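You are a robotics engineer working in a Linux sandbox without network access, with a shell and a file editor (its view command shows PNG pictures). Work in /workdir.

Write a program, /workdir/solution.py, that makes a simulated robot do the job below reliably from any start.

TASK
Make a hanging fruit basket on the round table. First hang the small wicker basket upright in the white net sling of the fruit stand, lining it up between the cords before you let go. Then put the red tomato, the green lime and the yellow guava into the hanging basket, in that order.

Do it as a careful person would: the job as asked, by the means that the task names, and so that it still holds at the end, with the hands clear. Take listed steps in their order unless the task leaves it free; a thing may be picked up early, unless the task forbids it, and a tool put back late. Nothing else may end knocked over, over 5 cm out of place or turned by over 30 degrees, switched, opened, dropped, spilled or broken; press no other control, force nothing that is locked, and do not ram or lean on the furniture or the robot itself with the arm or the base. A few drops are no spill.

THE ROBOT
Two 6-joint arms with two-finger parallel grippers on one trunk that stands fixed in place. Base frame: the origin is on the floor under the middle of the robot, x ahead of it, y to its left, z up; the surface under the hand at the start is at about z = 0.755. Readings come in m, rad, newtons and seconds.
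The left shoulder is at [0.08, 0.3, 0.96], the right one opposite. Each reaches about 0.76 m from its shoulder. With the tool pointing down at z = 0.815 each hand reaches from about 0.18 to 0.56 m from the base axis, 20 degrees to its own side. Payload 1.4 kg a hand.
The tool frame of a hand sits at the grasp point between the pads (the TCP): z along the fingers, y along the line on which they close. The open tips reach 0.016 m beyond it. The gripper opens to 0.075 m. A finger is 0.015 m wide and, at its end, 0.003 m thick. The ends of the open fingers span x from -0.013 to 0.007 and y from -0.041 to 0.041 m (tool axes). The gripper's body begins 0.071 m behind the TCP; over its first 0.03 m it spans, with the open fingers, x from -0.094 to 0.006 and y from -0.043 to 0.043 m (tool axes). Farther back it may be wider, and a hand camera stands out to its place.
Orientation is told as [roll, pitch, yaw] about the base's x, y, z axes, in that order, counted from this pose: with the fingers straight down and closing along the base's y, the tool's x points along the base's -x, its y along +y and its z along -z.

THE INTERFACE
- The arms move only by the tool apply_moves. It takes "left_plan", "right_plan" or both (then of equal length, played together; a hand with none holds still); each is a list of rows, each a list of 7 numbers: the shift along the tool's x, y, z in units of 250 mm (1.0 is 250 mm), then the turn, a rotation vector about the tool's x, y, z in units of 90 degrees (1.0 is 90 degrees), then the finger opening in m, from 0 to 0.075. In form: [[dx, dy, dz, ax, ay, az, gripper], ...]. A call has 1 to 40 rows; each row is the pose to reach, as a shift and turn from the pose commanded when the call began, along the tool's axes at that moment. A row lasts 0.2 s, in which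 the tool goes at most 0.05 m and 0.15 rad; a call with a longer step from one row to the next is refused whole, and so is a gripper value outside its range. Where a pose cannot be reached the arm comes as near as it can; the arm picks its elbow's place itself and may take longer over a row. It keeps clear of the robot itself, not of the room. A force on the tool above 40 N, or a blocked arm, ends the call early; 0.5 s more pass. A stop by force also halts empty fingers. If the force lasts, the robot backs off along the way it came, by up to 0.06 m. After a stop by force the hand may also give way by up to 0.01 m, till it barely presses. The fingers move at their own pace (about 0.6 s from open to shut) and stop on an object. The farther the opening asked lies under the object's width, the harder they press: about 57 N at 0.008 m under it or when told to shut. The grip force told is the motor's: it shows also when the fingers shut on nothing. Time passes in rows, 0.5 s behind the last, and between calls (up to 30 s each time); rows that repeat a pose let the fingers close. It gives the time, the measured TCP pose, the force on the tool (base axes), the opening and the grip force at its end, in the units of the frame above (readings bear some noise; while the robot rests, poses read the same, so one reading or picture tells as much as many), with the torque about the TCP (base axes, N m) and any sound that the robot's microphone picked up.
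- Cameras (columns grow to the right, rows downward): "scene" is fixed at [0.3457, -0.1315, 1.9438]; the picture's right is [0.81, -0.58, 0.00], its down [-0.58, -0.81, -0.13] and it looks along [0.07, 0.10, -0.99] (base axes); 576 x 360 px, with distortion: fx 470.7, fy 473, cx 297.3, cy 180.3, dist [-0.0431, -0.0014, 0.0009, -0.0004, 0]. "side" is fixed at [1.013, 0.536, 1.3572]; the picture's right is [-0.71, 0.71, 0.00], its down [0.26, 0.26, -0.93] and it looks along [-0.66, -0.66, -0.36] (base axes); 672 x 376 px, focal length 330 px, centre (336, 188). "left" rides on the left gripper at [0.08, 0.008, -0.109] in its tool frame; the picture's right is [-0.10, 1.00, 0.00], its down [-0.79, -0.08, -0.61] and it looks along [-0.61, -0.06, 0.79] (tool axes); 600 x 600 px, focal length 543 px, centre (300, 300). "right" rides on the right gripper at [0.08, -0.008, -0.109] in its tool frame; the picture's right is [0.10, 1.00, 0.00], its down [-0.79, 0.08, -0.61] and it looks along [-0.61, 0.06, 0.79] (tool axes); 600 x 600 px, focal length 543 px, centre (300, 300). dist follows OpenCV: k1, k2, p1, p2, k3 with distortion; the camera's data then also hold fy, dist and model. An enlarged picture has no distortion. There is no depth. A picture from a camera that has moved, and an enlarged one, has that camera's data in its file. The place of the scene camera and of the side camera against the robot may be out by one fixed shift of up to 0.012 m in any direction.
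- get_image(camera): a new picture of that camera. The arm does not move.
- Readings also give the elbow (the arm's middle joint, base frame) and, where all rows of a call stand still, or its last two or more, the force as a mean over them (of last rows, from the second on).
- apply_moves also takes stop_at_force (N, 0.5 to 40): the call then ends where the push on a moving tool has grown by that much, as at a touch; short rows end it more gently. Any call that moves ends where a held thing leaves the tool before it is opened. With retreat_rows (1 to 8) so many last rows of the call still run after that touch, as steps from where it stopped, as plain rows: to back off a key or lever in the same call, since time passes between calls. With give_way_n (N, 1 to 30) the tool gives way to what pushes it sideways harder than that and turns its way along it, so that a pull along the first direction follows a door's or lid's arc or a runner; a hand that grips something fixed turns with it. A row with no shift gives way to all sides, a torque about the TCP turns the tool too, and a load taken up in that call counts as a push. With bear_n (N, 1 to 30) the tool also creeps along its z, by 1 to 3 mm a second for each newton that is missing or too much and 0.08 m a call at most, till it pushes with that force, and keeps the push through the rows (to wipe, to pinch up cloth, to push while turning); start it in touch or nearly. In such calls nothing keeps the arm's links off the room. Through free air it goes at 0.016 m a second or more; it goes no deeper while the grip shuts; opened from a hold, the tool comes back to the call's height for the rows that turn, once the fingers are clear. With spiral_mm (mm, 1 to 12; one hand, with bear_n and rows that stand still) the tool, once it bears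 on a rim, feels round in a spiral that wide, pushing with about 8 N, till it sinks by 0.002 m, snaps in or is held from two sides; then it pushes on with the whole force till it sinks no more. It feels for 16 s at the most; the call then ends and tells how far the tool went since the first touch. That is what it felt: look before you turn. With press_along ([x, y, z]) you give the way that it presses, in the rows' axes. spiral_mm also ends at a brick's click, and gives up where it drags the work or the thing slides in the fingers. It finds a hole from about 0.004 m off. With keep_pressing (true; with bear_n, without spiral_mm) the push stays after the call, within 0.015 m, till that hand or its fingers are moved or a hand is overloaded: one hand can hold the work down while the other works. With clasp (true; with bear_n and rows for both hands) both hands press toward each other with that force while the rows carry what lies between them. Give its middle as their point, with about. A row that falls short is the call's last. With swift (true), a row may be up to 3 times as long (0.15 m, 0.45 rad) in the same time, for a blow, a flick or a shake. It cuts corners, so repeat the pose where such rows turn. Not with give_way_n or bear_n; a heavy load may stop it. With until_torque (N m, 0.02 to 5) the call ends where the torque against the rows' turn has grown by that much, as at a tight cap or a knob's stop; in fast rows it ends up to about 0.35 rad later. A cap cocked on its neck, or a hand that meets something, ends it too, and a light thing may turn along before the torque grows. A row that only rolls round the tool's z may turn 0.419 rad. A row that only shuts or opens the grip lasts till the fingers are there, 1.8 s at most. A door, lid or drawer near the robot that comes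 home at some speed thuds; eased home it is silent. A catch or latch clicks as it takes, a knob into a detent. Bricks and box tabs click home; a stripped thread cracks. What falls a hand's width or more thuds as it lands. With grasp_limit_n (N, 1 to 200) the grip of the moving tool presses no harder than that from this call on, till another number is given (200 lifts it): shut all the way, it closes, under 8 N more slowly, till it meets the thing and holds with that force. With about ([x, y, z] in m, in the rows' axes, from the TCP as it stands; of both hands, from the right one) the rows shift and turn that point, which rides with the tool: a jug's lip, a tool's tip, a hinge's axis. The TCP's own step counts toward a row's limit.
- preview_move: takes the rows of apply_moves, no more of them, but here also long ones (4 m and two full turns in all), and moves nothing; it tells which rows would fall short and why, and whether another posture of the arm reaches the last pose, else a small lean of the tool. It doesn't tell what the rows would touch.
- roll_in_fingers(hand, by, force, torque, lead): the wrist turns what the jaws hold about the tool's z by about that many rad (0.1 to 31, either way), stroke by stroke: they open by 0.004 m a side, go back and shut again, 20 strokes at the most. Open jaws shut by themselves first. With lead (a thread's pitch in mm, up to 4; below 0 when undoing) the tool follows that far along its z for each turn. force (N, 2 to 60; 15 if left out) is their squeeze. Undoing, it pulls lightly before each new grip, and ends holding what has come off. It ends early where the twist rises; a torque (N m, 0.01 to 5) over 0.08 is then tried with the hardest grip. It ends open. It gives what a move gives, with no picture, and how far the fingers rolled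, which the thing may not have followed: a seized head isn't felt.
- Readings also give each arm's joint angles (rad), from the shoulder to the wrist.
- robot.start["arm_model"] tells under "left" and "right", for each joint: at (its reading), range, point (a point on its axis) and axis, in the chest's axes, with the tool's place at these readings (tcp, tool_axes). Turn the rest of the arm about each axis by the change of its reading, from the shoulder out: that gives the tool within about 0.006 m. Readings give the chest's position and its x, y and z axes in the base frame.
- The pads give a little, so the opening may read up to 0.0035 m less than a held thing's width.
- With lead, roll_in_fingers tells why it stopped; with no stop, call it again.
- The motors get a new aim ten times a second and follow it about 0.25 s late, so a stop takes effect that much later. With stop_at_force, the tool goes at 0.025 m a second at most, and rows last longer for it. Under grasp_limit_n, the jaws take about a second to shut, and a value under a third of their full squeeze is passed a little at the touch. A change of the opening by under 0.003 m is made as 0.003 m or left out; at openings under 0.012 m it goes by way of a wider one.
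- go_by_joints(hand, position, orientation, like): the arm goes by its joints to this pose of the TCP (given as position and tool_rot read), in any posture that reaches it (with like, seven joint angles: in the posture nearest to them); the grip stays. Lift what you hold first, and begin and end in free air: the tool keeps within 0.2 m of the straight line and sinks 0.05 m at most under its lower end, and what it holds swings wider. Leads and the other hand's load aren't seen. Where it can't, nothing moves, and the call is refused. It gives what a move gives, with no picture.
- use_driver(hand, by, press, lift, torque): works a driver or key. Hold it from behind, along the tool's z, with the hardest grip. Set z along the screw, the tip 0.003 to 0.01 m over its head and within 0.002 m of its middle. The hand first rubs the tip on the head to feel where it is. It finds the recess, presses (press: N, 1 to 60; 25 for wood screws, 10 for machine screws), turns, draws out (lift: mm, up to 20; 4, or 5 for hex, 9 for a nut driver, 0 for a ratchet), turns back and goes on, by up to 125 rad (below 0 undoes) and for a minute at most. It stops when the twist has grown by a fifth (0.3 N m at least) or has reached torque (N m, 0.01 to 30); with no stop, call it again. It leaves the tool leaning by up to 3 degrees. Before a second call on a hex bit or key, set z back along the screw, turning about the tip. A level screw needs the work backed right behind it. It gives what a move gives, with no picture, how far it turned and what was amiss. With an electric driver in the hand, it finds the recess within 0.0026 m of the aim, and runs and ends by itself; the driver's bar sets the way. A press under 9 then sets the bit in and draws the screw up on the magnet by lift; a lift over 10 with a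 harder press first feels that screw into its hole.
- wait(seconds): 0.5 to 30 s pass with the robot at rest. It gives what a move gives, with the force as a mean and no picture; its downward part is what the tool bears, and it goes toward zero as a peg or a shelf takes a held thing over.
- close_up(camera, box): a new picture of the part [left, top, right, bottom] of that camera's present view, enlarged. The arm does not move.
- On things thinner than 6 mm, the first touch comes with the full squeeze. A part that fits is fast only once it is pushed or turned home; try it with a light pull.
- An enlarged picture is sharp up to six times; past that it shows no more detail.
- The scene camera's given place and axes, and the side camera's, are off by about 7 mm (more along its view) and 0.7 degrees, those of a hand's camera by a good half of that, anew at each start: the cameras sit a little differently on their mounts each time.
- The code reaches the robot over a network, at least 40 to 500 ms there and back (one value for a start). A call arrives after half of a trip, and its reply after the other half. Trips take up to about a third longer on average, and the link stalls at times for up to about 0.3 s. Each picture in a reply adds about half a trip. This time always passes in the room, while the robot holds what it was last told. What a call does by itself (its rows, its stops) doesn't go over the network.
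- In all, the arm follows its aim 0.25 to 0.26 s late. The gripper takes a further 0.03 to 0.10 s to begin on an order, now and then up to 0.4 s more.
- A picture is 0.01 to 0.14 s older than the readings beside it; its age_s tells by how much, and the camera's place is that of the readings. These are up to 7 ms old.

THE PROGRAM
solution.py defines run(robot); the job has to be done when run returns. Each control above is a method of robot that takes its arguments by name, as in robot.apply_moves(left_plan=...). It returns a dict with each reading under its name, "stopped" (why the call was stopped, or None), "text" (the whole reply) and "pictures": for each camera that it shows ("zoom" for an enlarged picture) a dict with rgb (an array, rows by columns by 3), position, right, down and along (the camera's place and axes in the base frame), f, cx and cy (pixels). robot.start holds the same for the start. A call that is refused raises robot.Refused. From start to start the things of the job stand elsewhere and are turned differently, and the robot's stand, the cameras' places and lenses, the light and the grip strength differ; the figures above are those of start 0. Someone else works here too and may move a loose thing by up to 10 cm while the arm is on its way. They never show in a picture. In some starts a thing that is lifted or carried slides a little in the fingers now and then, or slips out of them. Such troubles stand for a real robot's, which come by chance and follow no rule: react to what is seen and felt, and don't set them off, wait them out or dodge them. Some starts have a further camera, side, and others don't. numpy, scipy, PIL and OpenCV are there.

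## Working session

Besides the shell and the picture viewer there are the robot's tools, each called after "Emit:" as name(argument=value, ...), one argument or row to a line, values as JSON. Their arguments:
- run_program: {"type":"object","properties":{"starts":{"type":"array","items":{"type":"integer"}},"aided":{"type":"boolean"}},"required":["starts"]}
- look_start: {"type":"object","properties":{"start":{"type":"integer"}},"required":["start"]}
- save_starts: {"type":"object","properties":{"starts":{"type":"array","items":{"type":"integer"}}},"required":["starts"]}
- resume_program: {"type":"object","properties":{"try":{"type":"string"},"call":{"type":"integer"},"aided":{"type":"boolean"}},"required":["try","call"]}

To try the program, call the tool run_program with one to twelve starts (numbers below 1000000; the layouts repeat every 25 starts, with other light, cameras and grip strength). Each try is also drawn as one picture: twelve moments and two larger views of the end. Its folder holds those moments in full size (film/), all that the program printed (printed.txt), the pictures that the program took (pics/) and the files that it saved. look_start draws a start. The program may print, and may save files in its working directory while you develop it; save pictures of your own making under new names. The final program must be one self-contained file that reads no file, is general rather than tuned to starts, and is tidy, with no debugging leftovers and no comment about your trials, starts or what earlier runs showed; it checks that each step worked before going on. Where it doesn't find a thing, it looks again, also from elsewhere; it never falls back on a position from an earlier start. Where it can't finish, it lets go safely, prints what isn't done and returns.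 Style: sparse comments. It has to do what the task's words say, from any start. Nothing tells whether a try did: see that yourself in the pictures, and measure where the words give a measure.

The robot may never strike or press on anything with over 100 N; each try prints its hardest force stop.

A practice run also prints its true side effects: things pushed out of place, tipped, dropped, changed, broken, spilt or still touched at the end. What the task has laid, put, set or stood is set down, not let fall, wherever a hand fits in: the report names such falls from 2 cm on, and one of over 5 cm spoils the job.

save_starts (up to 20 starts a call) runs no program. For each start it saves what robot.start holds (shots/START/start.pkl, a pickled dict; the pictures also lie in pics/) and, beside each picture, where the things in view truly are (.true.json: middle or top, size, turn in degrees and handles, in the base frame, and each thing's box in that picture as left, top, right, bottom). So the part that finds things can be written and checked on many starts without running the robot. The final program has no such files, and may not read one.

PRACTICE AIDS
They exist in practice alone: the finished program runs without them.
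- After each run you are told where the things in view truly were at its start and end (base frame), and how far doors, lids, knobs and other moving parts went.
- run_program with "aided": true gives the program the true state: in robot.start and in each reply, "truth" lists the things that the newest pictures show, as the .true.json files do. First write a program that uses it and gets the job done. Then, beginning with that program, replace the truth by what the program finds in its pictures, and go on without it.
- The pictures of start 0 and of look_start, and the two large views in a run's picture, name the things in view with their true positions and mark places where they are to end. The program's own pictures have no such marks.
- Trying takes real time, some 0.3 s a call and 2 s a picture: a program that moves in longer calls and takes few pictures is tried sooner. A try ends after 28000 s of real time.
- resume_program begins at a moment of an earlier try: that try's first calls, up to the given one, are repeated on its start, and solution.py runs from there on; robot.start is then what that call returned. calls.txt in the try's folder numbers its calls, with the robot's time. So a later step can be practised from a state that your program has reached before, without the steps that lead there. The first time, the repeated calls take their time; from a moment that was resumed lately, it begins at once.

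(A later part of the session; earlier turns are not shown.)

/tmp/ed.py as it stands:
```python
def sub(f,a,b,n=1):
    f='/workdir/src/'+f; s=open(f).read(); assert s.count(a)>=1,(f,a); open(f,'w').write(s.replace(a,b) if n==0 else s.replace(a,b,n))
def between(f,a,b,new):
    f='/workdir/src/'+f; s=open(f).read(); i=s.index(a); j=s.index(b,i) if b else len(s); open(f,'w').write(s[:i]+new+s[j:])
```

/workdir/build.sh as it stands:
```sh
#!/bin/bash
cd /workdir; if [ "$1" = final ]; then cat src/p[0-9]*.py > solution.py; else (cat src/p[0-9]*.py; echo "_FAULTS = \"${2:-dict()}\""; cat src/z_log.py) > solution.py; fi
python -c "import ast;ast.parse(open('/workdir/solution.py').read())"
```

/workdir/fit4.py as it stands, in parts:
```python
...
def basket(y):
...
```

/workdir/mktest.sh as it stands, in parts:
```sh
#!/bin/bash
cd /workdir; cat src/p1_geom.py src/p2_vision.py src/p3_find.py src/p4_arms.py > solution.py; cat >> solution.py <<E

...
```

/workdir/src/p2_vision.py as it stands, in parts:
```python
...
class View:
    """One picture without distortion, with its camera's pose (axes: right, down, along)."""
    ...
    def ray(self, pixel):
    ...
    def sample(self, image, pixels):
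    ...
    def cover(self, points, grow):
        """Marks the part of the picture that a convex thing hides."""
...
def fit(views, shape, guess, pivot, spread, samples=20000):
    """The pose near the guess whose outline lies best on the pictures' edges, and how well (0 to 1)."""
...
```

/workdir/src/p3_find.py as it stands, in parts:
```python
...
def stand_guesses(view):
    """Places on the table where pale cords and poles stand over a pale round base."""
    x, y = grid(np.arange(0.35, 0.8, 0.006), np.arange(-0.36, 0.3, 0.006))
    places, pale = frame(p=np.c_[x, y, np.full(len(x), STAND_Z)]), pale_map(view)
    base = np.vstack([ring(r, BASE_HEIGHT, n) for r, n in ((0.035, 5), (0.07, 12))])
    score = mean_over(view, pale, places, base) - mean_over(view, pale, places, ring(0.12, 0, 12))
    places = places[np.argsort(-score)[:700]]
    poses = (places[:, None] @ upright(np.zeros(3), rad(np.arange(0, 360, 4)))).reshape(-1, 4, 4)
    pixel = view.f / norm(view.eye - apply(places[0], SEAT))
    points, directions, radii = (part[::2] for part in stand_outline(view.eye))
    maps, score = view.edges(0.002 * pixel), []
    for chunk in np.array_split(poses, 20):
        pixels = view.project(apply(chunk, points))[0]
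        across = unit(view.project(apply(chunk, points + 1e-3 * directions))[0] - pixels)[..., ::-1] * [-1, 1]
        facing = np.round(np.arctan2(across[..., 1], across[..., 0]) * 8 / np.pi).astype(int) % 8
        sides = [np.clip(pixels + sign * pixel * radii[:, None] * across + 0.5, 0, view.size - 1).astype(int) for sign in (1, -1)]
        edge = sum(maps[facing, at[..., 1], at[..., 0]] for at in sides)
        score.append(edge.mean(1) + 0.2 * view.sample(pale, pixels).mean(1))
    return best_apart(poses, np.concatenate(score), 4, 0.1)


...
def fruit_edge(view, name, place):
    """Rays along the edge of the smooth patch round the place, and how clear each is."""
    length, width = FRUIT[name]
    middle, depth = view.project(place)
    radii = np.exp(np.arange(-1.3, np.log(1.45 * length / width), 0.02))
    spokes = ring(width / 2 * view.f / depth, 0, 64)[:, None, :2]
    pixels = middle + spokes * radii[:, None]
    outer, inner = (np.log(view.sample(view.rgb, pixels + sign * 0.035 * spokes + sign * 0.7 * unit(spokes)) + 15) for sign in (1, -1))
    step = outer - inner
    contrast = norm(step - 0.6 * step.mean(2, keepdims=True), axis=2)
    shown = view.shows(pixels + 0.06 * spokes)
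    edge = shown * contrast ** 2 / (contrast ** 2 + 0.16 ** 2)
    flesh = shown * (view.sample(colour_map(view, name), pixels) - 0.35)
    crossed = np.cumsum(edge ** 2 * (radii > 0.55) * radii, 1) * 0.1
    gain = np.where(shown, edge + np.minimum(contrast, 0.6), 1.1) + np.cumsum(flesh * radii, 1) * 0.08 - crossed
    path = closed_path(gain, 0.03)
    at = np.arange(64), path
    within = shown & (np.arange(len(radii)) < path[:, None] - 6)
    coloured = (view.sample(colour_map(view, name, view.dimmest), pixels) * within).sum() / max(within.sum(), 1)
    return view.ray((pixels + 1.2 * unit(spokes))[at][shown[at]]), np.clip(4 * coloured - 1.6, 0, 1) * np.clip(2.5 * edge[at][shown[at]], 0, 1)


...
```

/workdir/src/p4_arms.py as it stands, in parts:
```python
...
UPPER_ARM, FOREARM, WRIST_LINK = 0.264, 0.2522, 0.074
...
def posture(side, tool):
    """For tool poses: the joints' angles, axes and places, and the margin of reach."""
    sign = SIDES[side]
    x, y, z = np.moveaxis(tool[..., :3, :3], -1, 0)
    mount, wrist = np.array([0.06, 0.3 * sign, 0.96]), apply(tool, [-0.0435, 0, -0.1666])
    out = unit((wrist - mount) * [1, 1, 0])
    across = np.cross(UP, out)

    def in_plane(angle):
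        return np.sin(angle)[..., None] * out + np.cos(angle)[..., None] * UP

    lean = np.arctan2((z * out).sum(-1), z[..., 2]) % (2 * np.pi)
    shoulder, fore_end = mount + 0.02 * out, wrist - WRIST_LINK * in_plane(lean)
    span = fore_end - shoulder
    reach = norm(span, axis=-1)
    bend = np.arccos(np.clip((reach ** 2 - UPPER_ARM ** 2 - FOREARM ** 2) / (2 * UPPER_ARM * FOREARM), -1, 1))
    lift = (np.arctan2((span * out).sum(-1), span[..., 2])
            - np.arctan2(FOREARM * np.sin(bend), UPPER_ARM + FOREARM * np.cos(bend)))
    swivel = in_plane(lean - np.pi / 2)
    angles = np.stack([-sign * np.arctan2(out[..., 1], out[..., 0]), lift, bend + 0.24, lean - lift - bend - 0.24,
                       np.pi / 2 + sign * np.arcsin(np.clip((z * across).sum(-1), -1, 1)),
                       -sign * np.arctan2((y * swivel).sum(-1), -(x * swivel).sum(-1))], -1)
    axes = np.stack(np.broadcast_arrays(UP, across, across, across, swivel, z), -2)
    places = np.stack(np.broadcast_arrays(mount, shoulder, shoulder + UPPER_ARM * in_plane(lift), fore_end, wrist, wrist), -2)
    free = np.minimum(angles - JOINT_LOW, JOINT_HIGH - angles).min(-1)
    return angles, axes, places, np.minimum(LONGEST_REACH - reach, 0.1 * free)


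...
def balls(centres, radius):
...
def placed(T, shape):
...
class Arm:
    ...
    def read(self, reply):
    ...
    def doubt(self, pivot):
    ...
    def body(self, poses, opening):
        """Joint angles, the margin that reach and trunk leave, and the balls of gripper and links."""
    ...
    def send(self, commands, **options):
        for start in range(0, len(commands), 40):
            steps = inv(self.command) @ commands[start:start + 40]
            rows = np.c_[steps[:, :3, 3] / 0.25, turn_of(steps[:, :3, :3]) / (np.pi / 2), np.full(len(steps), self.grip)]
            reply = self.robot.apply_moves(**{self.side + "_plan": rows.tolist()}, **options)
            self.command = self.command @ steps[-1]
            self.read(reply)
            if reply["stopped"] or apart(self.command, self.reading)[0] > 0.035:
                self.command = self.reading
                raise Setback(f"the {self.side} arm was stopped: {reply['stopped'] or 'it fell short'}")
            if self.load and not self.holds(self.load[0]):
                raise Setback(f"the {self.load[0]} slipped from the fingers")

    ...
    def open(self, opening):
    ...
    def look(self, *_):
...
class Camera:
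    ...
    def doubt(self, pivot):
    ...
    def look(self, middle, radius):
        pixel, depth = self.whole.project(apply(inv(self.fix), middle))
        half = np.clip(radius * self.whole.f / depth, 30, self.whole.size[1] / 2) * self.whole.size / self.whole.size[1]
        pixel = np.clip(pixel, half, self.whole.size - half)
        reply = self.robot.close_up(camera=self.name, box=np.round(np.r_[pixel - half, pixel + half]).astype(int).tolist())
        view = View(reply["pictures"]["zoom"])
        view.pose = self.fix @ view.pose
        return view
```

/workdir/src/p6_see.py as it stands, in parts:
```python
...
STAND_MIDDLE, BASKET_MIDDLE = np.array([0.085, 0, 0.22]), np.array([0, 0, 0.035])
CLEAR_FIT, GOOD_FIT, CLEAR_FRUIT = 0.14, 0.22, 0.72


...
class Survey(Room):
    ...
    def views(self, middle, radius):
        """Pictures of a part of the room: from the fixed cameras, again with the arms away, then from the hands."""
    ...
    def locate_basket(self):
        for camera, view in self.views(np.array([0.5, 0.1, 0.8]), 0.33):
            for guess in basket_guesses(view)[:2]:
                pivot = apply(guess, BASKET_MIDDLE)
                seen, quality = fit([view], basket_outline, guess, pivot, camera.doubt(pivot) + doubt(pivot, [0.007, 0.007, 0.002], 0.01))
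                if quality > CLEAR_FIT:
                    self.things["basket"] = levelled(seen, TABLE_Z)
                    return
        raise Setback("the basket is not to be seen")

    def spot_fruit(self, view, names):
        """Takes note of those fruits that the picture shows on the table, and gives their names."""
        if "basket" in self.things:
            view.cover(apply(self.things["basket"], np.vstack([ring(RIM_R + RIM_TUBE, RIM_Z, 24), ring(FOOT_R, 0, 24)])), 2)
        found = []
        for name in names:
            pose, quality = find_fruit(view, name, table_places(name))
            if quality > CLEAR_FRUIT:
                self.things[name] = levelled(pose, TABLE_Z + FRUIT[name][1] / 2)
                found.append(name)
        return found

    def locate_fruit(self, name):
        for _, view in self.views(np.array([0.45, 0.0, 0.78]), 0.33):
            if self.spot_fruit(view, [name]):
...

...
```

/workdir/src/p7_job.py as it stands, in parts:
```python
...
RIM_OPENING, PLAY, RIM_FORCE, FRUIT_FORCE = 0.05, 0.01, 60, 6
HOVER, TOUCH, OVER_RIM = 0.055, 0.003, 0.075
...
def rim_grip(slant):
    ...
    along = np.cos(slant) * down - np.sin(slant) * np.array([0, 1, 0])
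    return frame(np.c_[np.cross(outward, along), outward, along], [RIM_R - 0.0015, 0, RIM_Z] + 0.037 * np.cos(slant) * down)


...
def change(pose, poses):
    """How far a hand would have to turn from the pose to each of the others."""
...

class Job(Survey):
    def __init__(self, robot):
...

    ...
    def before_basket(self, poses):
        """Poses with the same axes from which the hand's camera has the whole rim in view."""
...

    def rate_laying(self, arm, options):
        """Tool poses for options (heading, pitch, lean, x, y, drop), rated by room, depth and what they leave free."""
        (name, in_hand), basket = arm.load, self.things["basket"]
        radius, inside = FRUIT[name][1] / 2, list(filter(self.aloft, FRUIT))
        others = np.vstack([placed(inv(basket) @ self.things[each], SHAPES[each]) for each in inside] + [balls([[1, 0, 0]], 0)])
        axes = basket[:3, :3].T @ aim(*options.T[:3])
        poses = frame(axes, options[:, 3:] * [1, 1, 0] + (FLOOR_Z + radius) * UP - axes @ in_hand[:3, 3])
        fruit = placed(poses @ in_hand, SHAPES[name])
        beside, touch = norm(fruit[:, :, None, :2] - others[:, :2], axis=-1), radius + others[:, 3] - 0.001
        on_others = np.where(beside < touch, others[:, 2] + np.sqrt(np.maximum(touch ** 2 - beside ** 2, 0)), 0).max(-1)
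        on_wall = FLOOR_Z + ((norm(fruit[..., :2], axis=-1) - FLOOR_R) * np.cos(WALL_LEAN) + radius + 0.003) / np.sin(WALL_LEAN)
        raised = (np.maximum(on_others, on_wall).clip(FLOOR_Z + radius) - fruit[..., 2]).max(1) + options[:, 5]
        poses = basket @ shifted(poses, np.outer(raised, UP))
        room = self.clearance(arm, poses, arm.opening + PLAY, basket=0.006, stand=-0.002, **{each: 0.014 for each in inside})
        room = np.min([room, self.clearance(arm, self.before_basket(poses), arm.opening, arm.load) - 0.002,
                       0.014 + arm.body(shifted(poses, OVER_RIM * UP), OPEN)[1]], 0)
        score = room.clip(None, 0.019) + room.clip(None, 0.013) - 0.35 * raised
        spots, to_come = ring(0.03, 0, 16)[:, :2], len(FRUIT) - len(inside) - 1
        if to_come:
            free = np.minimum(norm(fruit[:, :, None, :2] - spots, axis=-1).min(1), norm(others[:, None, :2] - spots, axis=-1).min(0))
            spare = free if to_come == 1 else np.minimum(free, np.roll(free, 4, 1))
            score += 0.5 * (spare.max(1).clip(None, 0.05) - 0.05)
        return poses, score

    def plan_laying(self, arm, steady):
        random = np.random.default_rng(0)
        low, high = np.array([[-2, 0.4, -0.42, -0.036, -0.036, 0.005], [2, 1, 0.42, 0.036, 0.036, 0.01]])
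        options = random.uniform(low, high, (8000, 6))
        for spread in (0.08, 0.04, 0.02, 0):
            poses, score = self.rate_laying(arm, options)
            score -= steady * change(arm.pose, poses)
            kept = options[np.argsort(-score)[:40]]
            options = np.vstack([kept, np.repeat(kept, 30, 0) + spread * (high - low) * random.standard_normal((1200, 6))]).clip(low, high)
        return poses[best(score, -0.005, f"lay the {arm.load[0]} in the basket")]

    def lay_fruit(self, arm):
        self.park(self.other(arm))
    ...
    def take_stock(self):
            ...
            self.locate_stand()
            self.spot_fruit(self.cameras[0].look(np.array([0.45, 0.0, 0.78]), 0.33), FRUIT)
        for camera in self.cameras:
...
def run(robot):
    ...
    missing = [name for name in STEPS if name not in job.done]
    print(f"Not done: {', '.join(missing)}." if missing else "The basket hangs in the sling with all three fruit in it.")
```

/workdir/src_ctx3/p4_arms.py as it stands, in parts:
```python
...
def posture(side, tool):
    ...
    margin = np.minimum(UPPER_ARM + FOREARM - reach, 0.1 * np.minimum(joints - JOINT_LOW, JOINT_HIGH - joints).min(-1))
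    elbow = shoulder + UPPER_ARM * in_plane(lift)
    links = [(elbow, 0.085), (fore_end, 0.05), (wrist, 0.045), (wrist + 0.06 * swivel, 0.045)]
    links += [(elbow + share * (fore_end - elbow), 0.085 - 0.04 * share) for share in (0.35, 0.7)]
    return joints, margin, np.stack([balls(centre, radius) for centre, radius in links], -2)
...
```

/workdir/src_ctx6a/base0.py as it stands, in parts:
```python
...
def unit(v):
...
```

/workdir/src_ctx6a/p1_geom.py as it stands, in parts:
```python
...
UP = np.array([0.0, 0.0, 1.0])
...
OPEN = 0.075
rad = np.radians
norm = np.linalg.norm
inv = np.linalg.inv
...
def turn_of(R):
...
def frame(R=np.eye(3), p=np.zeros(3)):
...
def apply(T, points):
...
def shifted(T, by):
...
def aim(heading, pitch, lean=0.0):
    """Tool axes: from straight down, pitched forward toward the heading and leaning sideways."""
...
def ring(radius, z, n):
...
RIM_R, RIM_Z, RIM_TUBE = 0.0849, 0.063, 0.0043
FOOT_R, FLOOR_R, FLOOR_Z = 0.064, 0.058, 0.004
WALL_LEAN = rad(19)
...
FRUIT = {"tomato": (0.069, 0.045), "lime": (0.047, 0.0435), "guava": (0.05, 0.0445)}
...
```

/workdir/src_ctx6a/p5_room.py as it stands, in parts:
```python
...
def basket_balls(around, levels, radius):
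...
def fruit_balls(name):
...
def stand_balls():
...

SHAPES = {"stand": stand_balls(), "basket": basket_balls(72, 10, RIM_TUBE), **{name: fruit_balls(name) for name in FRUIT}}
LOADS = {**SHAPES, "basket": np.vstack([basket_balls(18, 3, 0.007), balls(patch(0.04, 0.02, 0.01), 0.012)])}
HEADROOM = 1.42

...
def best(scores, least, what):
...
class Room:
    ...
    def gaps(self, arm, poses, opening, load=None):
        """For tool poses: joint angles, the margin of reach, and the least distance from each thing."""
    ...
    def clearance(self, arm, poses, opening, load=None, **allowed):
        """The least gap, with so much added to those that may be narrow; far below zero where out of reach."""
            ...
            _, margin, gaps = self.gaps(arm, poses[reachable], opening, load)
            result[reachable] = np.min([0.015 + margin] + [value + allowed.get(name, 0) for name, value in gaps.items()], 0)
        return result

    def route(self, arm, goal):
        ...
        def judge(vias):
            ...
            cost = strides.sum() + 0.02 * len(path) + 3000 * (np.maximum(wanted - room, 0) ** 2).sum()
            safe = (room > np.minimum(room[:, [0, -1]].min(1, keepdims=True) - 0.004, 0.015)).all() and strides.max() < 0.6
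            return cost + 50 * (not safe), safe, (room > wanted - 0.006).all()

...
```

```bash
cd /workdir && cat > /tmp/a.py <<'E'
exec(open('/tmp/ed.py').read())
sub('p3_find.py','''        sides = [np.clip(pixels + sign * pixel * radii[:, None] * across + 0.5, 0, view.size - 1).astype(int) for sign in (1, -1)]
''','''        half = pixel * radii[:, None] * across
        sides = [np.clip(at + 0.5, 0, view.size - 1).astype(int) for at in (pixels + half, pixels - half)]
''')
sub('p3_find.py','''    outer, inner = (np.log(view.sample(view.rgb, pixels + sign * 0.035 * spokes + sign * 0.7 * unit(spokes)) + 15) for sign in (1, -1))
''','''    astride = 0.035 * spokes + 0.7 * unit(spokes)
    outer, inner = (np.log(view.sample(view.rgb, at) + 15) for at in (pixels + astride, pixels - astride))
''')
sub('p3_find.py','''    return view.ray((pixels + 1.2 * unit(spokes))[at][shown[at]]), np.clip(4 * coloured - 1.6, 0, 1) * np.clip(2.5 * edge[at][shown[at]], 0, 1)
''','''    clear = np.clip(4 * coloured - 1.6, 0, 1) * np.clip(2.5 * edge[at], 0, 1)
    return view.ray((pixels + 1.2 * unit(spokes))[at][shown[at]]), clear[shown[at]]
''')
sub('p4_arms.py','''    places = np.stack(np.broadcast_arrays(mount, shoulder, shoulder + UPPER_ARM * in_plane(lift), fore_end, wrist, wrist), -2)
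''','''    elbow = shoulder + UPPER_ARM * in_plane(lift)
    places = np.stack(np.broadcast_arrays(mount, shoulder, elbow, fore_end, wrist, wrist), -2)
''')
sub('p4_arms.py','''            rows = np.c_[steps[:, :3, 3] / 0.25, turn_of(steps[:, :3, :3]) / (np.pi / 2), np.full(len(steps), self.grip)]
''','''            rows = np.c_[steps[:, :3, 3] / 0.25, turn_of(steps[:, :3, :3]) / rad(90), np.full(len(steps), self.grip)]
''')
sub('p4_arms.py','''        reply = self.robot.close_up(camera=self.name, box=np.round(np.r_[pixel - half, pixel + half]).astype(int).tolist())
        view = View(reply["pictures"]["zoom"])
''','''        box = np.round(np.r_[pixel - half, pixel + half]).astype(int).tolist()
        view = View(self.robot.close_up(camera=self.name, box=box)["pictures"]["zoom"])
''')
sub('p5_room.py','''SHAPES = {"stand": stand_balls(), "basket": basket_balls(72, 10, RIM_TUBE), **{name: fruit_balls(name) for name in FRUIT}}
''','''SHAPES = {"stand": stand_balls(), "basket": basket_balls(72, 10, RIM_TUBE),
          **{name: fruit_balls(name) for name in FRUIT}}
''')
sub('p5_room.py','''            result[reachable] = np.min([0.015 + margin] + [value + allowed.get(name, 0) for name, value in gaps.items()], 0)
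''','''            room = [value + allowed.get(name, 0) for name, value in gaps.items()]
            result[reachable] = np.min([0.015 + margin, *room], 0)
''')
sub('p5_room.py','''            safe = (room > np.minimum(room[:, [0, -1]].min(1, keepdims=True) - 0.004, 0.015)).all() and strides.max() < 0.6
''','''            least = np.minimum(room[:, [0, -1]].min(1, keepdims=True) - 0.004, 0.015)
            safe = (room > least).all() and strides.max() < 0.6
''')
sub('p6_see.py','''                seen, quality = fit([view], basket_outline, guess, pivot, camera.doubt(pivot) + doubt(pivot, [0.007, 0.007, 0.002], 0.01))
''','''                spread = camera.doubt(pivot) + doubt(pivot, [0.007, 0.007, 0.002], 0.01)
                seen, quality = fit([view], basket_outline, guess, pivot, spread)
''')
sub('p6_see.py','''            view.cover(apply(self.things["basket"], np.vstack([ring(RIM_R + RIM_TUBE, RIM_Z, 24), ring(FOOT_R, 0, 24)])), 2)
''','''            hull = np.vstack([ring(RIM_R + RIM_TUBE, RIM_Z, 24), ring(FOOT_R, 0, 24)])
            view.cover(apply(self.things["basket"], hull), 2)
''')
sub('p6_see.py','CLEAR_FIT, GOOD_FIT, CLEAR_FRUIT = 0.14, 0.22, 0.72\n','TABLE_TOP = np.array([0.45, 0.0, 0.78]), 0.33  # middle and radius of the part that is searched\nCLEAR_FIT, GOOD_FIT, CLEAR_FRUIT = 0.14, 0.22, 0.72\n')
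sub('p6_see.py','self.views(np.array([0.45, 0.0, 0.78]), 0.33)','self.views(*TABLE_TOP)')
sub('p7_job.py','look(np.array([0.45, 0.0, 0.78]), 0.33)','look(*TABLE_TOP)',0)
sub('p7_job.py','''    return frame(np.c_[np.cross(outward, along), outward, along], [RIM_R - 0.0015, 0, RIM_Z] + 0.037 * np.cos(slant) * down)
''','''    place = [RIM_R - 0.0015, 0, RIM_Z] + 0.037 * np.cos(slant) * down
    return frame(np.c_[np.cross(outward, along), outward, along], place)
''')
between('p7_job.py','    def rate_laying','    def lay_fruit','''    def rate_laying(self, arm, options):
        """Tool poses for options (heading, pitch, lean, x, y, drop), rated by room, depth and what they leave free."""
        (name, in_hand), basket = arm.load, self.things["basket"]
        radius, inside = FRUIT[name][1] / 2, list(filter(self.aloft, FRUIT))
        others = [placed(inv(basket) @ self.things[each], SHAPES[each]) for each in inside]
        others = np.vstack(others or [balls([[1, 0, 0]], 0)])
        axes = basket[:3, :3].T @ aim(*options.T[:3])
        poses = frame(axes, options[:, 3:] * [1, 1, 0] + (FLOOR_Z + radius) * UP - axes @ in_hand[:3, 3])
        fruit = placed(poses @ in_hand, SHAPES[name])
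        raised = rise_needed(fruit, radius, others) + options[:, 5]
        poses = basket @ shifted(poses, np.outer(raised, UP))
        allowed = {"basket": 0.006, "stand": -0.002, **dict.fromkeys(inside, 0.014)}
        room = np.min([self.clearance(arm, poses, arm.opening + PLAY, **allowed),
                       self.clearance(arm, self.before_basket(poses), arm.opening, arm.load) - 0.002,
                       0.014 + arm.body(shifted(poses, OVER_RIM * UP), OPEN)[1]], 0)
        score = room.clip(None, 0.019) + room.clip(None, 0.013) - 0.35 * raised
        spots, to_come = ring(0.03, 0, 16)[:, :2], len(FRUIT) - len(inside) - 1
        if to_come:
            free = np.minimum(*[norm(taken[..., None, :2] - spots, axis=-1).min(-2) for taken in (fruit, others)])
            spare = free if to_come == 1 else np.minimum(free, np.roll(free, 4, 1))
            score += 0.5 * (spare.max(1).clip(None, 0.05) - 0.05)
        return poses, score

    def plan_laying(self, arm, steady):
        random = np.random.default_rng(0)
        low, high = np.array([[-2, 0.4, -0.42, -0.036, -0.036, 0.005], [2, 1, 0.42, 0.036, 0.036, 0.01]])
        options = random.uniform(low, high, (8000, 6))
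        for spread in (0.08, 0.04, 0.02, 0):
            poses, score = self.rate_laying(arm, options)
            score -= steady * change(arm.pose, poses)
            kept = options[np.argsort(-score)[:40]]
            varied = np.repeat(kept, 30, 0) + spread * (high - low) * random.standard_normal((1200, 6))
            options = np.vstack([kept, varied]).clip(low, high)
        return poses[best(score, -0.005, f"lay the {arm.load[0]} in the basket")]

''')
sub('p7_job.py','''class Job(Survey):''','''def rise_needed(fruit, radius, others):
    """How far a fruit must rise to clear floor, wall and the others; all are balls in the basket's frame."""
    beside, touch = norm(fruit[:, :, None, :2] - others[:, :2], axis=-1), radius + others[:, 3] - 0.001
    on_others = np.where(beside < touch, others[:, 2] + np.sqrt(np.maximum(touch ** 2 - beside ** 2, 0)), 0).max(-1)
    beyond_floor = norm(fruit[..., :2], axis=-1) - FLOOR_R
    on_wall = FLOOR_Z + (beyond_floor * np.cos(WALL_LEAN) + radius + 0.003) / np.sin(WALL_LEAN)
    return (np.maximum(on_others, on_wall).clip(FLOOR_Z + radius) - fruit[..., 2]).max(1)


class Job(Survey):''')
sub('p7_job.py','''    print(f"Not done: {', '.join(missing)}." if missing else "The basket hangs in the sling with all three fruit in it.")
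''','''    print(f"Not done: {', '.join(missing)}." if missing else "The basket hangs in the sling with the fruit in it.")
''')
E
python /tmp/a.py; awk 'length>120 {print FILENAME": "FNR": "$0}' src/p*.py; ./build.sh dev "dict(noside=1)"; python - <<'E'
import ast,re
s=''.join(open(f).read() for f in sorted(__import__('glob').glob('/workdir/src/p[0-9]*.py')))
t=ast.parse(s)
names=[n.name for n in ast.walk(t) if isinstance(n,(ast.FunctionDef,ast.ClassDef))]+[x.id for n in t.body if isinstance(n,ast.Assign) for tg in n.targets for x in ast.walk(tg) if isinstance(x,ast.Name)]
print([n for n in names if len(re.findall(r'\b'+n+r'\b',s))<2])
E
```

```text
['run', 'on_level']
```

Emit:
run_program(
  starts=[3,9,16,22,29,37],
  aided=true,
)

```text
start 3: the program ran to its end; ended at 176 s after 126 calls; force stops 0; side effects: none; picture: runs/029_start3/film.png
truly, at the start (base frame, m): bread basket middle [0.53, 0.243, 0.789], turned -36.0 degrees; macrame banana stand middle [0.578, -0.083, 0.939], turned 135.0 degrees; plum tomato middle [0.327, -0.093, 0.778], turned 25.0 degrees; lime middle [0.443, 0.08, 0.777], turned -140.0 degrees; guava middle [0.3, 0.033, 0.777], turned 113.0 degrees; straw mat middle [0.646, -0.093, 0.757], turned 135.0 degrees; shopping note middle [0.766, 0.102, 0.755], its own corners [[0.831, 0.11, 0.755], [0.731, 0.157, 0.755], [0.702, 0.093, 0.755], [0.801, 0.047, 0.756]], 100% lying open
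truly, at the end (base frame, m): bread basket middle [0.54, -0.046, 1.019], turned -44.0 degrees; macrame banana stand middle [0.578, -0.083, 0.939], turned 135.0 degrees; plum tomato middle [0.579, -0.035, 1.015], turned 68.0 degrees; lime middle [0.501, -0.049, 1.015], turned 112.0 degrees; guava middle [0.541, -0.075, 1.013], turned 29.0 degrees
truly, parts that move: fan pull chain slides from 0 (shut) to 18 (open) mm: -0 at the start, -0 to -0 on the way, -0 at the end
The basket hangs in the sling with the fruit in it.

start 9: the program ran to its end; ended at 216 s after 149 calls; force stops 0; side effects: none; picture: runs/029_start9/film.png
truly, at the start (base frame, m): bread basket middle [0.538, 0.25, 0.789], turned 140.0 degrees; macrame banana stand middle [0.578, -0.083, 0.939], turned 135.0 degrees; plum tomato middle [0.293, -0.031, 0.778], turned -133.0 degrees; lime middle [0.411, 0.156, 0.777], turned -100.0 degrees; guava middle [0.368, 0.084, 0.777], turned 8.0 degrees; straw mat middle [0.646, -0.093, 0.757], turned 135.0 degrees; shopping note middle [0.766, 0.102, 0.755], its own corners [[0.831, 0.11, 0.755], [0.731, 0.157, 0.755], [0.702, 0.093, 0.755], [0.801, 0.047, 0.756]], 100% lying open
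truly, at the end (base frame, m): bread basket middle [0.542, -0.046, 1.02], turned 148.0 degrees; macrame banana stand middle [0.578, -0.083, 0.939], turned 135.0 degrees; plum tomato middle [0.572, -0.03, 1.02], turned -120.0 degrees; lime middle [0.535, -0.085, 1.012], turned -174.0 degrees; guava middle [0.501, -0.048, 1.016], turned -34.0 degrees
truly, parts that move: fan pull chain slides from 0 (shut) to 18 (open) mm: -0 at the start, -0 to -0 on the way, -0 at the end
Setback: the fingers missed the basket.
The basket hangs in the sling with the fruit in it.

start 16: the program ran to its end; ended at 203 s after 129 calls; force stops 0; side effects: none; picture: runs/029_start16/film.png
truly, at the start (base frame, m): bread basket middle [0.566, 0.198, 0.789], turned 135.0 degrees; macrame banana stand middle [0.578, -0.083, 0.939], turned 135.0 degrees; plum tomato middle [0.359, -0.064, 0.778], turned -157.0 degrees; lime middle [0.456, 0.094, 0.777], turned 128.0 degrees; guava middle [0.349, 0.102, 0.777], turned -8.0 degrees; straw mat middle [0.646, -0.093, 0.757], turned 135.0 degrees; shopping note middle [0.766, 0.102, 0.755], its own corners [[0.831, 0.11, 0.755], [0.731, 0.157, 0.755], [0.702, 0.093, 0.755], [0.801, 0.047, 0.756]], 100% lying open
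truly, at the end (base frame, m): bread basket middle [0.542, -0.047, 1.021], turned 134.0 degrees; macrame banana stand middle [0.578, -0.083, 0.939], turned 135.0 degrees; plum tomato middle [0.57, -0.026, 1.018], turned 178.0 degrees; lime middle [0.502, -0.045, 1.014], turned 127.0 degrees; guava middle [0.553, -0.069, 1.015], turned -11.0 degrees
truly, parts that move: fan pull chain slides from 0 (shut) to 18 (open) mm: -0 at the start, -0 to -0 on the way, -0 at the end
The basket hangs in the sling with the fruit in it.

start 22: the program ran to its end; ended at 188 s after 128 calls; force stops 0; side effects: none; picture: runs/029_start22/film.png
truly, at the start (base frame, m): bread basket middle [0.6, 0.258, 0.789], turned 114.0 degrees; macrame banana stand middle [0.614, -0.048, 0.939], turned 135.0 degrees; plum tomato middle [0.384, -0.067, 0.778], turned -102.0 degrees; lime middle [0.427, 0.116, 0.777], turned 112.0 degrees; guava middle [0.339, 0.055, 0.777], turned -35.0 degrees; straw mat middle [0.681, -0.058, 0.757], turned 135.0 degrees
truly, at the end (base frame, m): bread basket middle [0.576, -0.011, 1.02], turned 135.0 degrees; macrame banana stand middle [0.613, -0.048, 0.939], turned 135.0 degrees; plum tomato middle [0.602, 0.013, 1.014], turned 166.0 degrees; lime middle [0.551, -0.003, 1.014], turned 113.0 degrees; guava middle [0.576, -0.053, 1.015], turned -5.0 degrees
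truly, parts that move: fan pull chain slides from 0 (shut) to 18 (open) mm: -0 at the start, -0 to -0 on the way, -0 at the end
The basket hangs in the sling with the fruit in it.

start 29: the program ran to its end; ended at 210 s after 146 calls; force stops 0; side effects: none; picture: runs/029_start29/film.png
truly, at the start (base frame, m): bread basket middle [0.566, 0.127, 0.789], turned 135.0 degrees; macrame banana stand middle [0.578, -0.154, 0.939], turned 135.0 degrees; plum tomato middle [0.38, -0.179, 0.778], turned 116.0 degrees; lime middle [0.455, 0.018, 0.777], turned -172.0 degrees; guava middle [0.291, -0.061, 0.777], turned 68.0 degrees; straw mat middle [0.646, -0.164, 0.757], turned 135.0 degrees
truly, at the end (base frame, m): bread basket middle [0.541, -0.118, 1.02], turned 164.0 degrees; macrame banana stand middle [0.578, -0.154, 0.939], turned 135.0 degrees; plum tomato middle [0.572, -0.106, 1.014], turned 157.0 degrees; lime middle [0.516, -0.085, 1.016], turned -160.0 degrees; guava middle [0.537, -0.137, 1.018], turned 31.0 degrees; straw mat middle [0.646, -0.164, 0.757], turned 135.0 degrees
truly, parts that move: fan pull chain slides from 0 (shut) to 18 (open) mm: -0 at the start, -0 to -0 on the way, -0 at the end
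The basket hangs in the sling with the fruit in it.

start 37: the program ran to its end; ended at 221 s after 131 calls; force stops 0; side effects: none; picture: runs/029_start37/film.png
truly, at the start (base frame, m): bread basket middle [0.506, 0.181, 0.789], turned -43.0 degrees; macrame banana stand middle [0.543, -0.119, 0.939], turned 135.0 degrees; plum tomato middle [0.303, -0.138, 0.778], turned 96.0 degrees; lime middle [0.355, 0.089, 0.777], turned -136.0 degrees; guava middle [0.44, 0.062, 0.777], turned 129.0 degrees; straw mat middle [0.61, -0.128, 0.757], turned 135.0 degrees; shopping note middle [0.731, 0.066, 0.755], its own corners [[0.796, 0.075, 0.755], [0.696, 0.121, 0.755], [0.666, 0.058, 0.755], [0.766, 0.011, 0.756]], 100% lying open
truly, at the end (base frame, m): bread basket middle [0.506, -0.083, 1.02], turned -39.0 degrees; macrame banana stand middle [0.543, -0.119, 0.939], turned 135.0 degrees; plum tomato middle [0.508, -0.05, 1.015], turned 71.0 degrees; lime middle [0.548, -0.086, 1.013], turned 174.0 degrees; guava middle [0.508, -0.123, 1.016], turned 172.0 degrees; straw mat middle [0.61, -0.128, 0.757], turned 135.0 degrees
truly, parts that move: fan pull chain slides from 0 (shut) to 18 (open) mm: -0 at the start, -0 to -0 on the way, -0 at the end
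The basket hangs in the sling with the fruit in it.
```

```bash
cd /workdir; for s in 3 9 16 22 29 37; do echo "== $s"; grep -E "measured|RELEASE|SETBACK|STOP" runs/029_start$s/log.txt | cut -c1-130 | awk '/RELEASE|SETBACK/||NR<3' ; done; sed -n 8,24p runs/029_start9/log.txt | cut -c1-130
```

```text
== 3
[22 31s] measured basket [125.1   0.7 317.6] tilt 1.9 | true [124.9   0.7 316. ] tilt 2 yaw -42.0
[27 36s] measured basket [111.4   0.6 295.6] tilt 0.6 | true [111.5  -0.  294. ] tilt 1 yaw -42.0
[37 44s] RELEASE basket [111.3  -0.1 267.7] tilt 0.5 | true [111.5  -0.  266. ] tilt 0 yaw -42.0
[64 86s] RELEASE tomato [112.  -28.5 266. ] yaw 78 | true [113.6 -29.  264. ] tilt 34 yaw 73.0
[91 127s] RELEASE lime [134.7  -4.2 285.7] yaw 67 | true [133.4  -3.5 285. ] tilt 24 yaw -167.0
[118 166s] RELEASE guava [ 92.1  13.4 285.1] yaw -121 | true [ 93.1  17.  285. ] tilt 35 yaw 34.0
== 9
[15 24s] SETBACK the fingers missed the basket
[34 49s] measured basket [120.2   6.9 324.8] tilt 0.9 | true [120.7   6.4 322. ] tilt 1 yaw 147.0
[59 73s] RELEASE basket [114.   -0.8 267.3] tilt 0.2 | true [114.3  -0.  265. ] tilt 1 yaw 146.0
[87 118s] RELEASE tomato [112.3 -31.1 275.4] yaw -99 | true [111.5 -28.3 276. ] tilt 39 yaw -115.0
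[113 161s] RELEASE lime [ 97.   18.1 289.1] yaw 80 | true [ 96.6  19.1 289. ] tilt 21 yaw -153.0
[141 204s] RELEASE guava [136.    1.5 285. ] yaw -138 | true [138.4   9.9 285. ] tilt 32 yaw -1.0
== 16
[23 36s] measured basket [121.2  10.6 315. ] tilt 1.8 | true [121.4  11.3 314. ] tilt 2 yaw 133.0
[28 42s] measured basket [108.6   0.7 299.5] tilt 0.6 | true [108.7   1.4 298. ] tilt 0 yaw 133.0
[38 52s] RELEASE basket [111.7  -1.4 268.6] tilt 0.7 | true [112.2  -0.7 267. ] tilt 1 yaw 133.0
[65 99s] RELEASE tomato [102.7 -28.3 273. ] yaw 155 | true [103. -24. 275.] tilt 35 yaw 164.0
[91 144s] RELEASE lime [139.3   4.5 285.6] yaw -168 | true [139.1   6.4 285. ] tilt 30 yaw 145.0
[121 191s] RELEASE guava [102.8  11.5 286.1] yaw -124 | true [103.  17. 290.] tilt 28 yaw 19.0
== 22
[23 34s] measured basket [118.    3.6 324. ] tilt 2.2 | true [117.2   2.8 324. ] tilt 2 yaw 135.0
[28 39s] measured basket [109.6   0.4 295. ] tilt 0.5 | true [108.7   0.  293. ] tilt 1 yaw 135.0
[38 49s] RELEASE basket [112.3  -0.3 268.3] tilt 0.6 | true [111.5  -1.4 266. ] tilt 1 yaw 136.0
[65 94s] RELEASE tomato [120.1 -26.7 274.5] yaw 165 | true [116.4 -24.7 274. ] tilt 42 yaw 179.0
[93 137s] RELEASE lime [135.8   4.1 289.8] yaw 89 | true [134.1   2.8 290. ] tilt 38 yaw 91.0
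[120 178s] RELEASE guava [101.3  13.1 289.3] yaw 148 | true [103.7  21.9 292. ] tilt 37 yaw 10.0
== 29
[23 34s] measured basket [110.2  -0.1 322.1] tilt 2.5 | true [110.8   9.2 322. ] tilt 2 yaw 164.0
[28 39s] measured basket [112.3   9.8 294.6] tilt 3.2 | true [112.9  11.3 294. ] tilt 1 yaw 164.0
[57 66s] RELEASE basket [110.   -0.1 265.7] tilt 3.9 | true [114.3   0.  263. ] tilt 2 yaw 164.0
[84 112s] RELEASE tomato [105.3 -20.6 265.4] yaw 164 | true [103.7 -14.8 272. ] tilt 21 yaw 166.0
[110 157s] RELEASE lime [142.   -0.5 282.4] yaw -160 | true [141.9   2.1 283. ] tilt 23 yaw 170.0
[138 200s] RELEASE guava [101.2  13.8 284.5] yaw -114 | true [101.6  19.8 286. ] tilt 23 yaw 30.0
== 37
[23 37s] measured basket [120.5  -4.  326.6] tilt 1.4 | true [120.7  -4.9 325. ] tilt 1 yaw -37.0
[28 43s] measured basket [109.6   0.8 297.4] tilt 0.6 | true [110.1   0.  295. ] tilt 1 yaw -38.0
[43 60s] RELEASE basket [113.5   0.5 270.9] tilt 0.2 | true [113.6  -0.7 268. ] tilt 0 yaw -38.0
[70 109s] RELEASE tomato [121.2 -28.5 271.6] yaw 74 | true [122.8 -29.7 272. ] tilt 30 yaw 73.0
[97 158s] RELEASE lime [ 79.9 -14.5 277.6] yaw 48 | true [ 79.7 -13.4 278. ] tilt 37 yaw 153.0
[123 208s] RELEASE guava [ 99.3  12.9 286.6] yaw 143 | true [ 99.5  17.7 287. ] tilt 27 yaw -159.0
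[2 0s]  fruit scene q 1.00 lime [350.1 -46.9  18.4] yaw -83 | true [349.1 -50.9  18. ] tilt 0 yaw -100.0
[2 0s]  fruit scene q 1.00 guava [327.4  33.4  19.3] yaw 17 | true [328.6  30.4  18. ] tilt 0 yaw 8.0
[3 0s]  fit baske 1 q 0.32 d [5.7 2.9 0.6] [ 0. -0. -0.] scene
[5 8s]  fit stand 1 q 0.36 d [  4.1 -12.2  34.2] [-2.5 -3.6 -0.5] left
[5 8s]  bias left by [ -6.3  13.6 -33.3] [ 0.2  1.1  0.4  2.9  0.2 -0.2] [ 8.6 -1.9  1.6]
[7 11s]  fit stand 1 q 0.38 d [ -3.    7.7 -11.2] [1.9 2.8 0.4] right
[7 11s]  bias right by [ 2.4 -7.3 11.6] [-0.  -1.  -0.3 -0.9 -1.9 -1.1] [-9.7  5.8  0.5]
[9 15s]  fit baske 1 q 0.35 d [ 0.9  4.3 -3.9] [0.4 1.  0.3] left
[11 17s]  fit baske 1 q 0.33 d [ 0.2  3.1 -4.1] [0.2 0.3 0. ] left
[14 22s] close left opening 0.0 tcp [ 370.3 -275.5   32.9] head -14 pitch 56
[15 24s] open left opening 0.0504 tcp [ 370.  -276.1   33.2] head -14 pitch 56
[15 24s] SETBACK the fingers missed the basket
[17 27s] open left opening 0.075 tcp [ 402.  -272.    88.3] head -14 pitch 55
[18 27s]  fit baske 1 q 0.35 d [2.6 0.2 0.3] [ 0. -0. -0.] scene
[20 30s]  fit baske 1 q 0.33 d [ 1.6  2.3 -4.1] [0.3 0.6 0.2] left
[23 33s]  fit baske 1 q 0.28 d [ 2.2  4.2 -1.1] [ 0.1 -0.1  0.1] left
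[26 38s] close left opening 0.0113 tcp [ 274.8 -256.4   34.8] head -22 pitch 57
```

```bash
cd /workdir && cat /tmp/t5.py; grep -h "plan " runs/029*/log.txt | awk 'NR%2==0' | cut -c1-150
```

```text
exec(open('dev.py').read())
class R:
    start=pickle.load(open('shots/0/start.pkl','rb'))
for s in (0,4,18,22,11):
  R.start=pickle.load(open(f'shots/{s}/start.pkl','rb'))
  for side in (1,0):
    j=Job(R); j.things['stand']=true_stand(s); j.things['basket']=j.seat; arm=j.arms[side]
    for a in j.arms: a.reading=frame(aim(0.0, rad(35)), [0.36, 0.37 * SIDES[a.side], 1.02])
    for n in FRUIT:
        arm.opening=FRUIT[n][1]; arm.load=n,inv(frame(aim(0.,rad(20)),[0,0,.006])); t=time.time()
        try: r=j.plan_laying(arm,0)
        except Setback as e: print(e); continue
        f=r@arm.load[1]; d=apply(inv(j.seat),f[:3,3])
        print(s,arm.side,n,(d*1e3).round(),'head %.0f pitch %.0f lean %.0f' % (*np.degrees(bearing(r)), np.degrees(np.arcsin(r[2, 1]))), {k: round(float(v[0]) * 1e3) for k, v in j.gaps(arm, r[None], arm.opening + PLAY)[2].items() if v[0] < .03},'%.1fs'%(time.time()-t))
        j.things[n]=upright(apply(j.seat,[*d[:2],.026]),yaw_of(f))
[57 87s] plan [102.3 -29.3 270.5] head 2 pitch 50 lean 24 {'basket': 13}
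[84 134s] plan [139.7   3.1 285.7] head 28 pitch 49 lean 14 {'basket': 13, 'tomato': 8}
[111 178s] plan [101.8   9.3 287.2] head 27 pitch 48 lean -3 {'basket': 13, 'tomato': 5, 'lime': 7}
[57 84s] plan [118.7 -26.6 274.6] head 20 pitch 60 lean 24 {'basket': 10}
[85 127s] plan [135.9   3.5 289.5] head 29 pitch 58 lean 13 {'basket': 11, 'tomato': 10}
[112 168s] plan [101.5  13.2 290.2] head 21 pitch 57 lean -5 {'basket': 16, 'tomato': 8, 'lime': 5}
[76 101s] plan [105.4 -21.3 263.6] head -6 pitch 45 lean 16 {'basket': 14}
[103 147s] plan [141.6  -1.4 281. ] head 10 pitch 41 lean 14 {'basket': 12, 'tomato': 6}
[130 189s] plan [102.   12.7 284.5] head 37 pitch 42 lean -5 {'basket': 13, 'tomato': 8, 'lime': 5}
[56 75s] plan [111.2 -28.7 266.6] head 69 pitch 52 lean -22 {'stand': 26, 'basket': 11}
[84 118s] plan [134.4  -3.9 286.2] head 15 pitch 51 lean 12 {'basket': 13, 'tomato': 6}
[111 157s] plan [ 91.4  12.9 286.1] head 20 pitch 52 lean -12 {'basket': 13, 'tomato': 7, 'lime': 7}
[62 97s] plan [121.1 -28.8 271.1] head 67 pitch 48 lean -13 {'stand': 27, 'basket': 12}
[89 146s] plan [ 79.  -14.3 277.4] head -37 pitch 52 lean 24 {'basket': 13, 'tomato': 19}
[116 197s] plan [ 99.7  12.4 286.3] head 60 pitch 47 lean -2 {'basket': 12, 'tomato': 8, 'lime': 11}
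[79 107s] plan [111.4 -31.1 274.5] head 58 pitch 55 lean -23 {'basket': 13}
[106 151s] plan [ 96.7  18.7 284.6] head 35 pitch 50 lean -8 {'basket': 13, 'tomato': 7}
[133 193s] plan [135.5   0.8 285.5] head 14 pitch 50 lean 15 {'basket': 14, 'tomato': 5, 'lime': 5}
```

```bash
cd /workdir && cat > /tmp/a.py <<'E'
exec(open('/tmp/ed.py').read())
between('p2_vision.py','    def on_level','    def sample','')
E
python /tmp/a.py; ./build.sh
```

```text
(no output)
```

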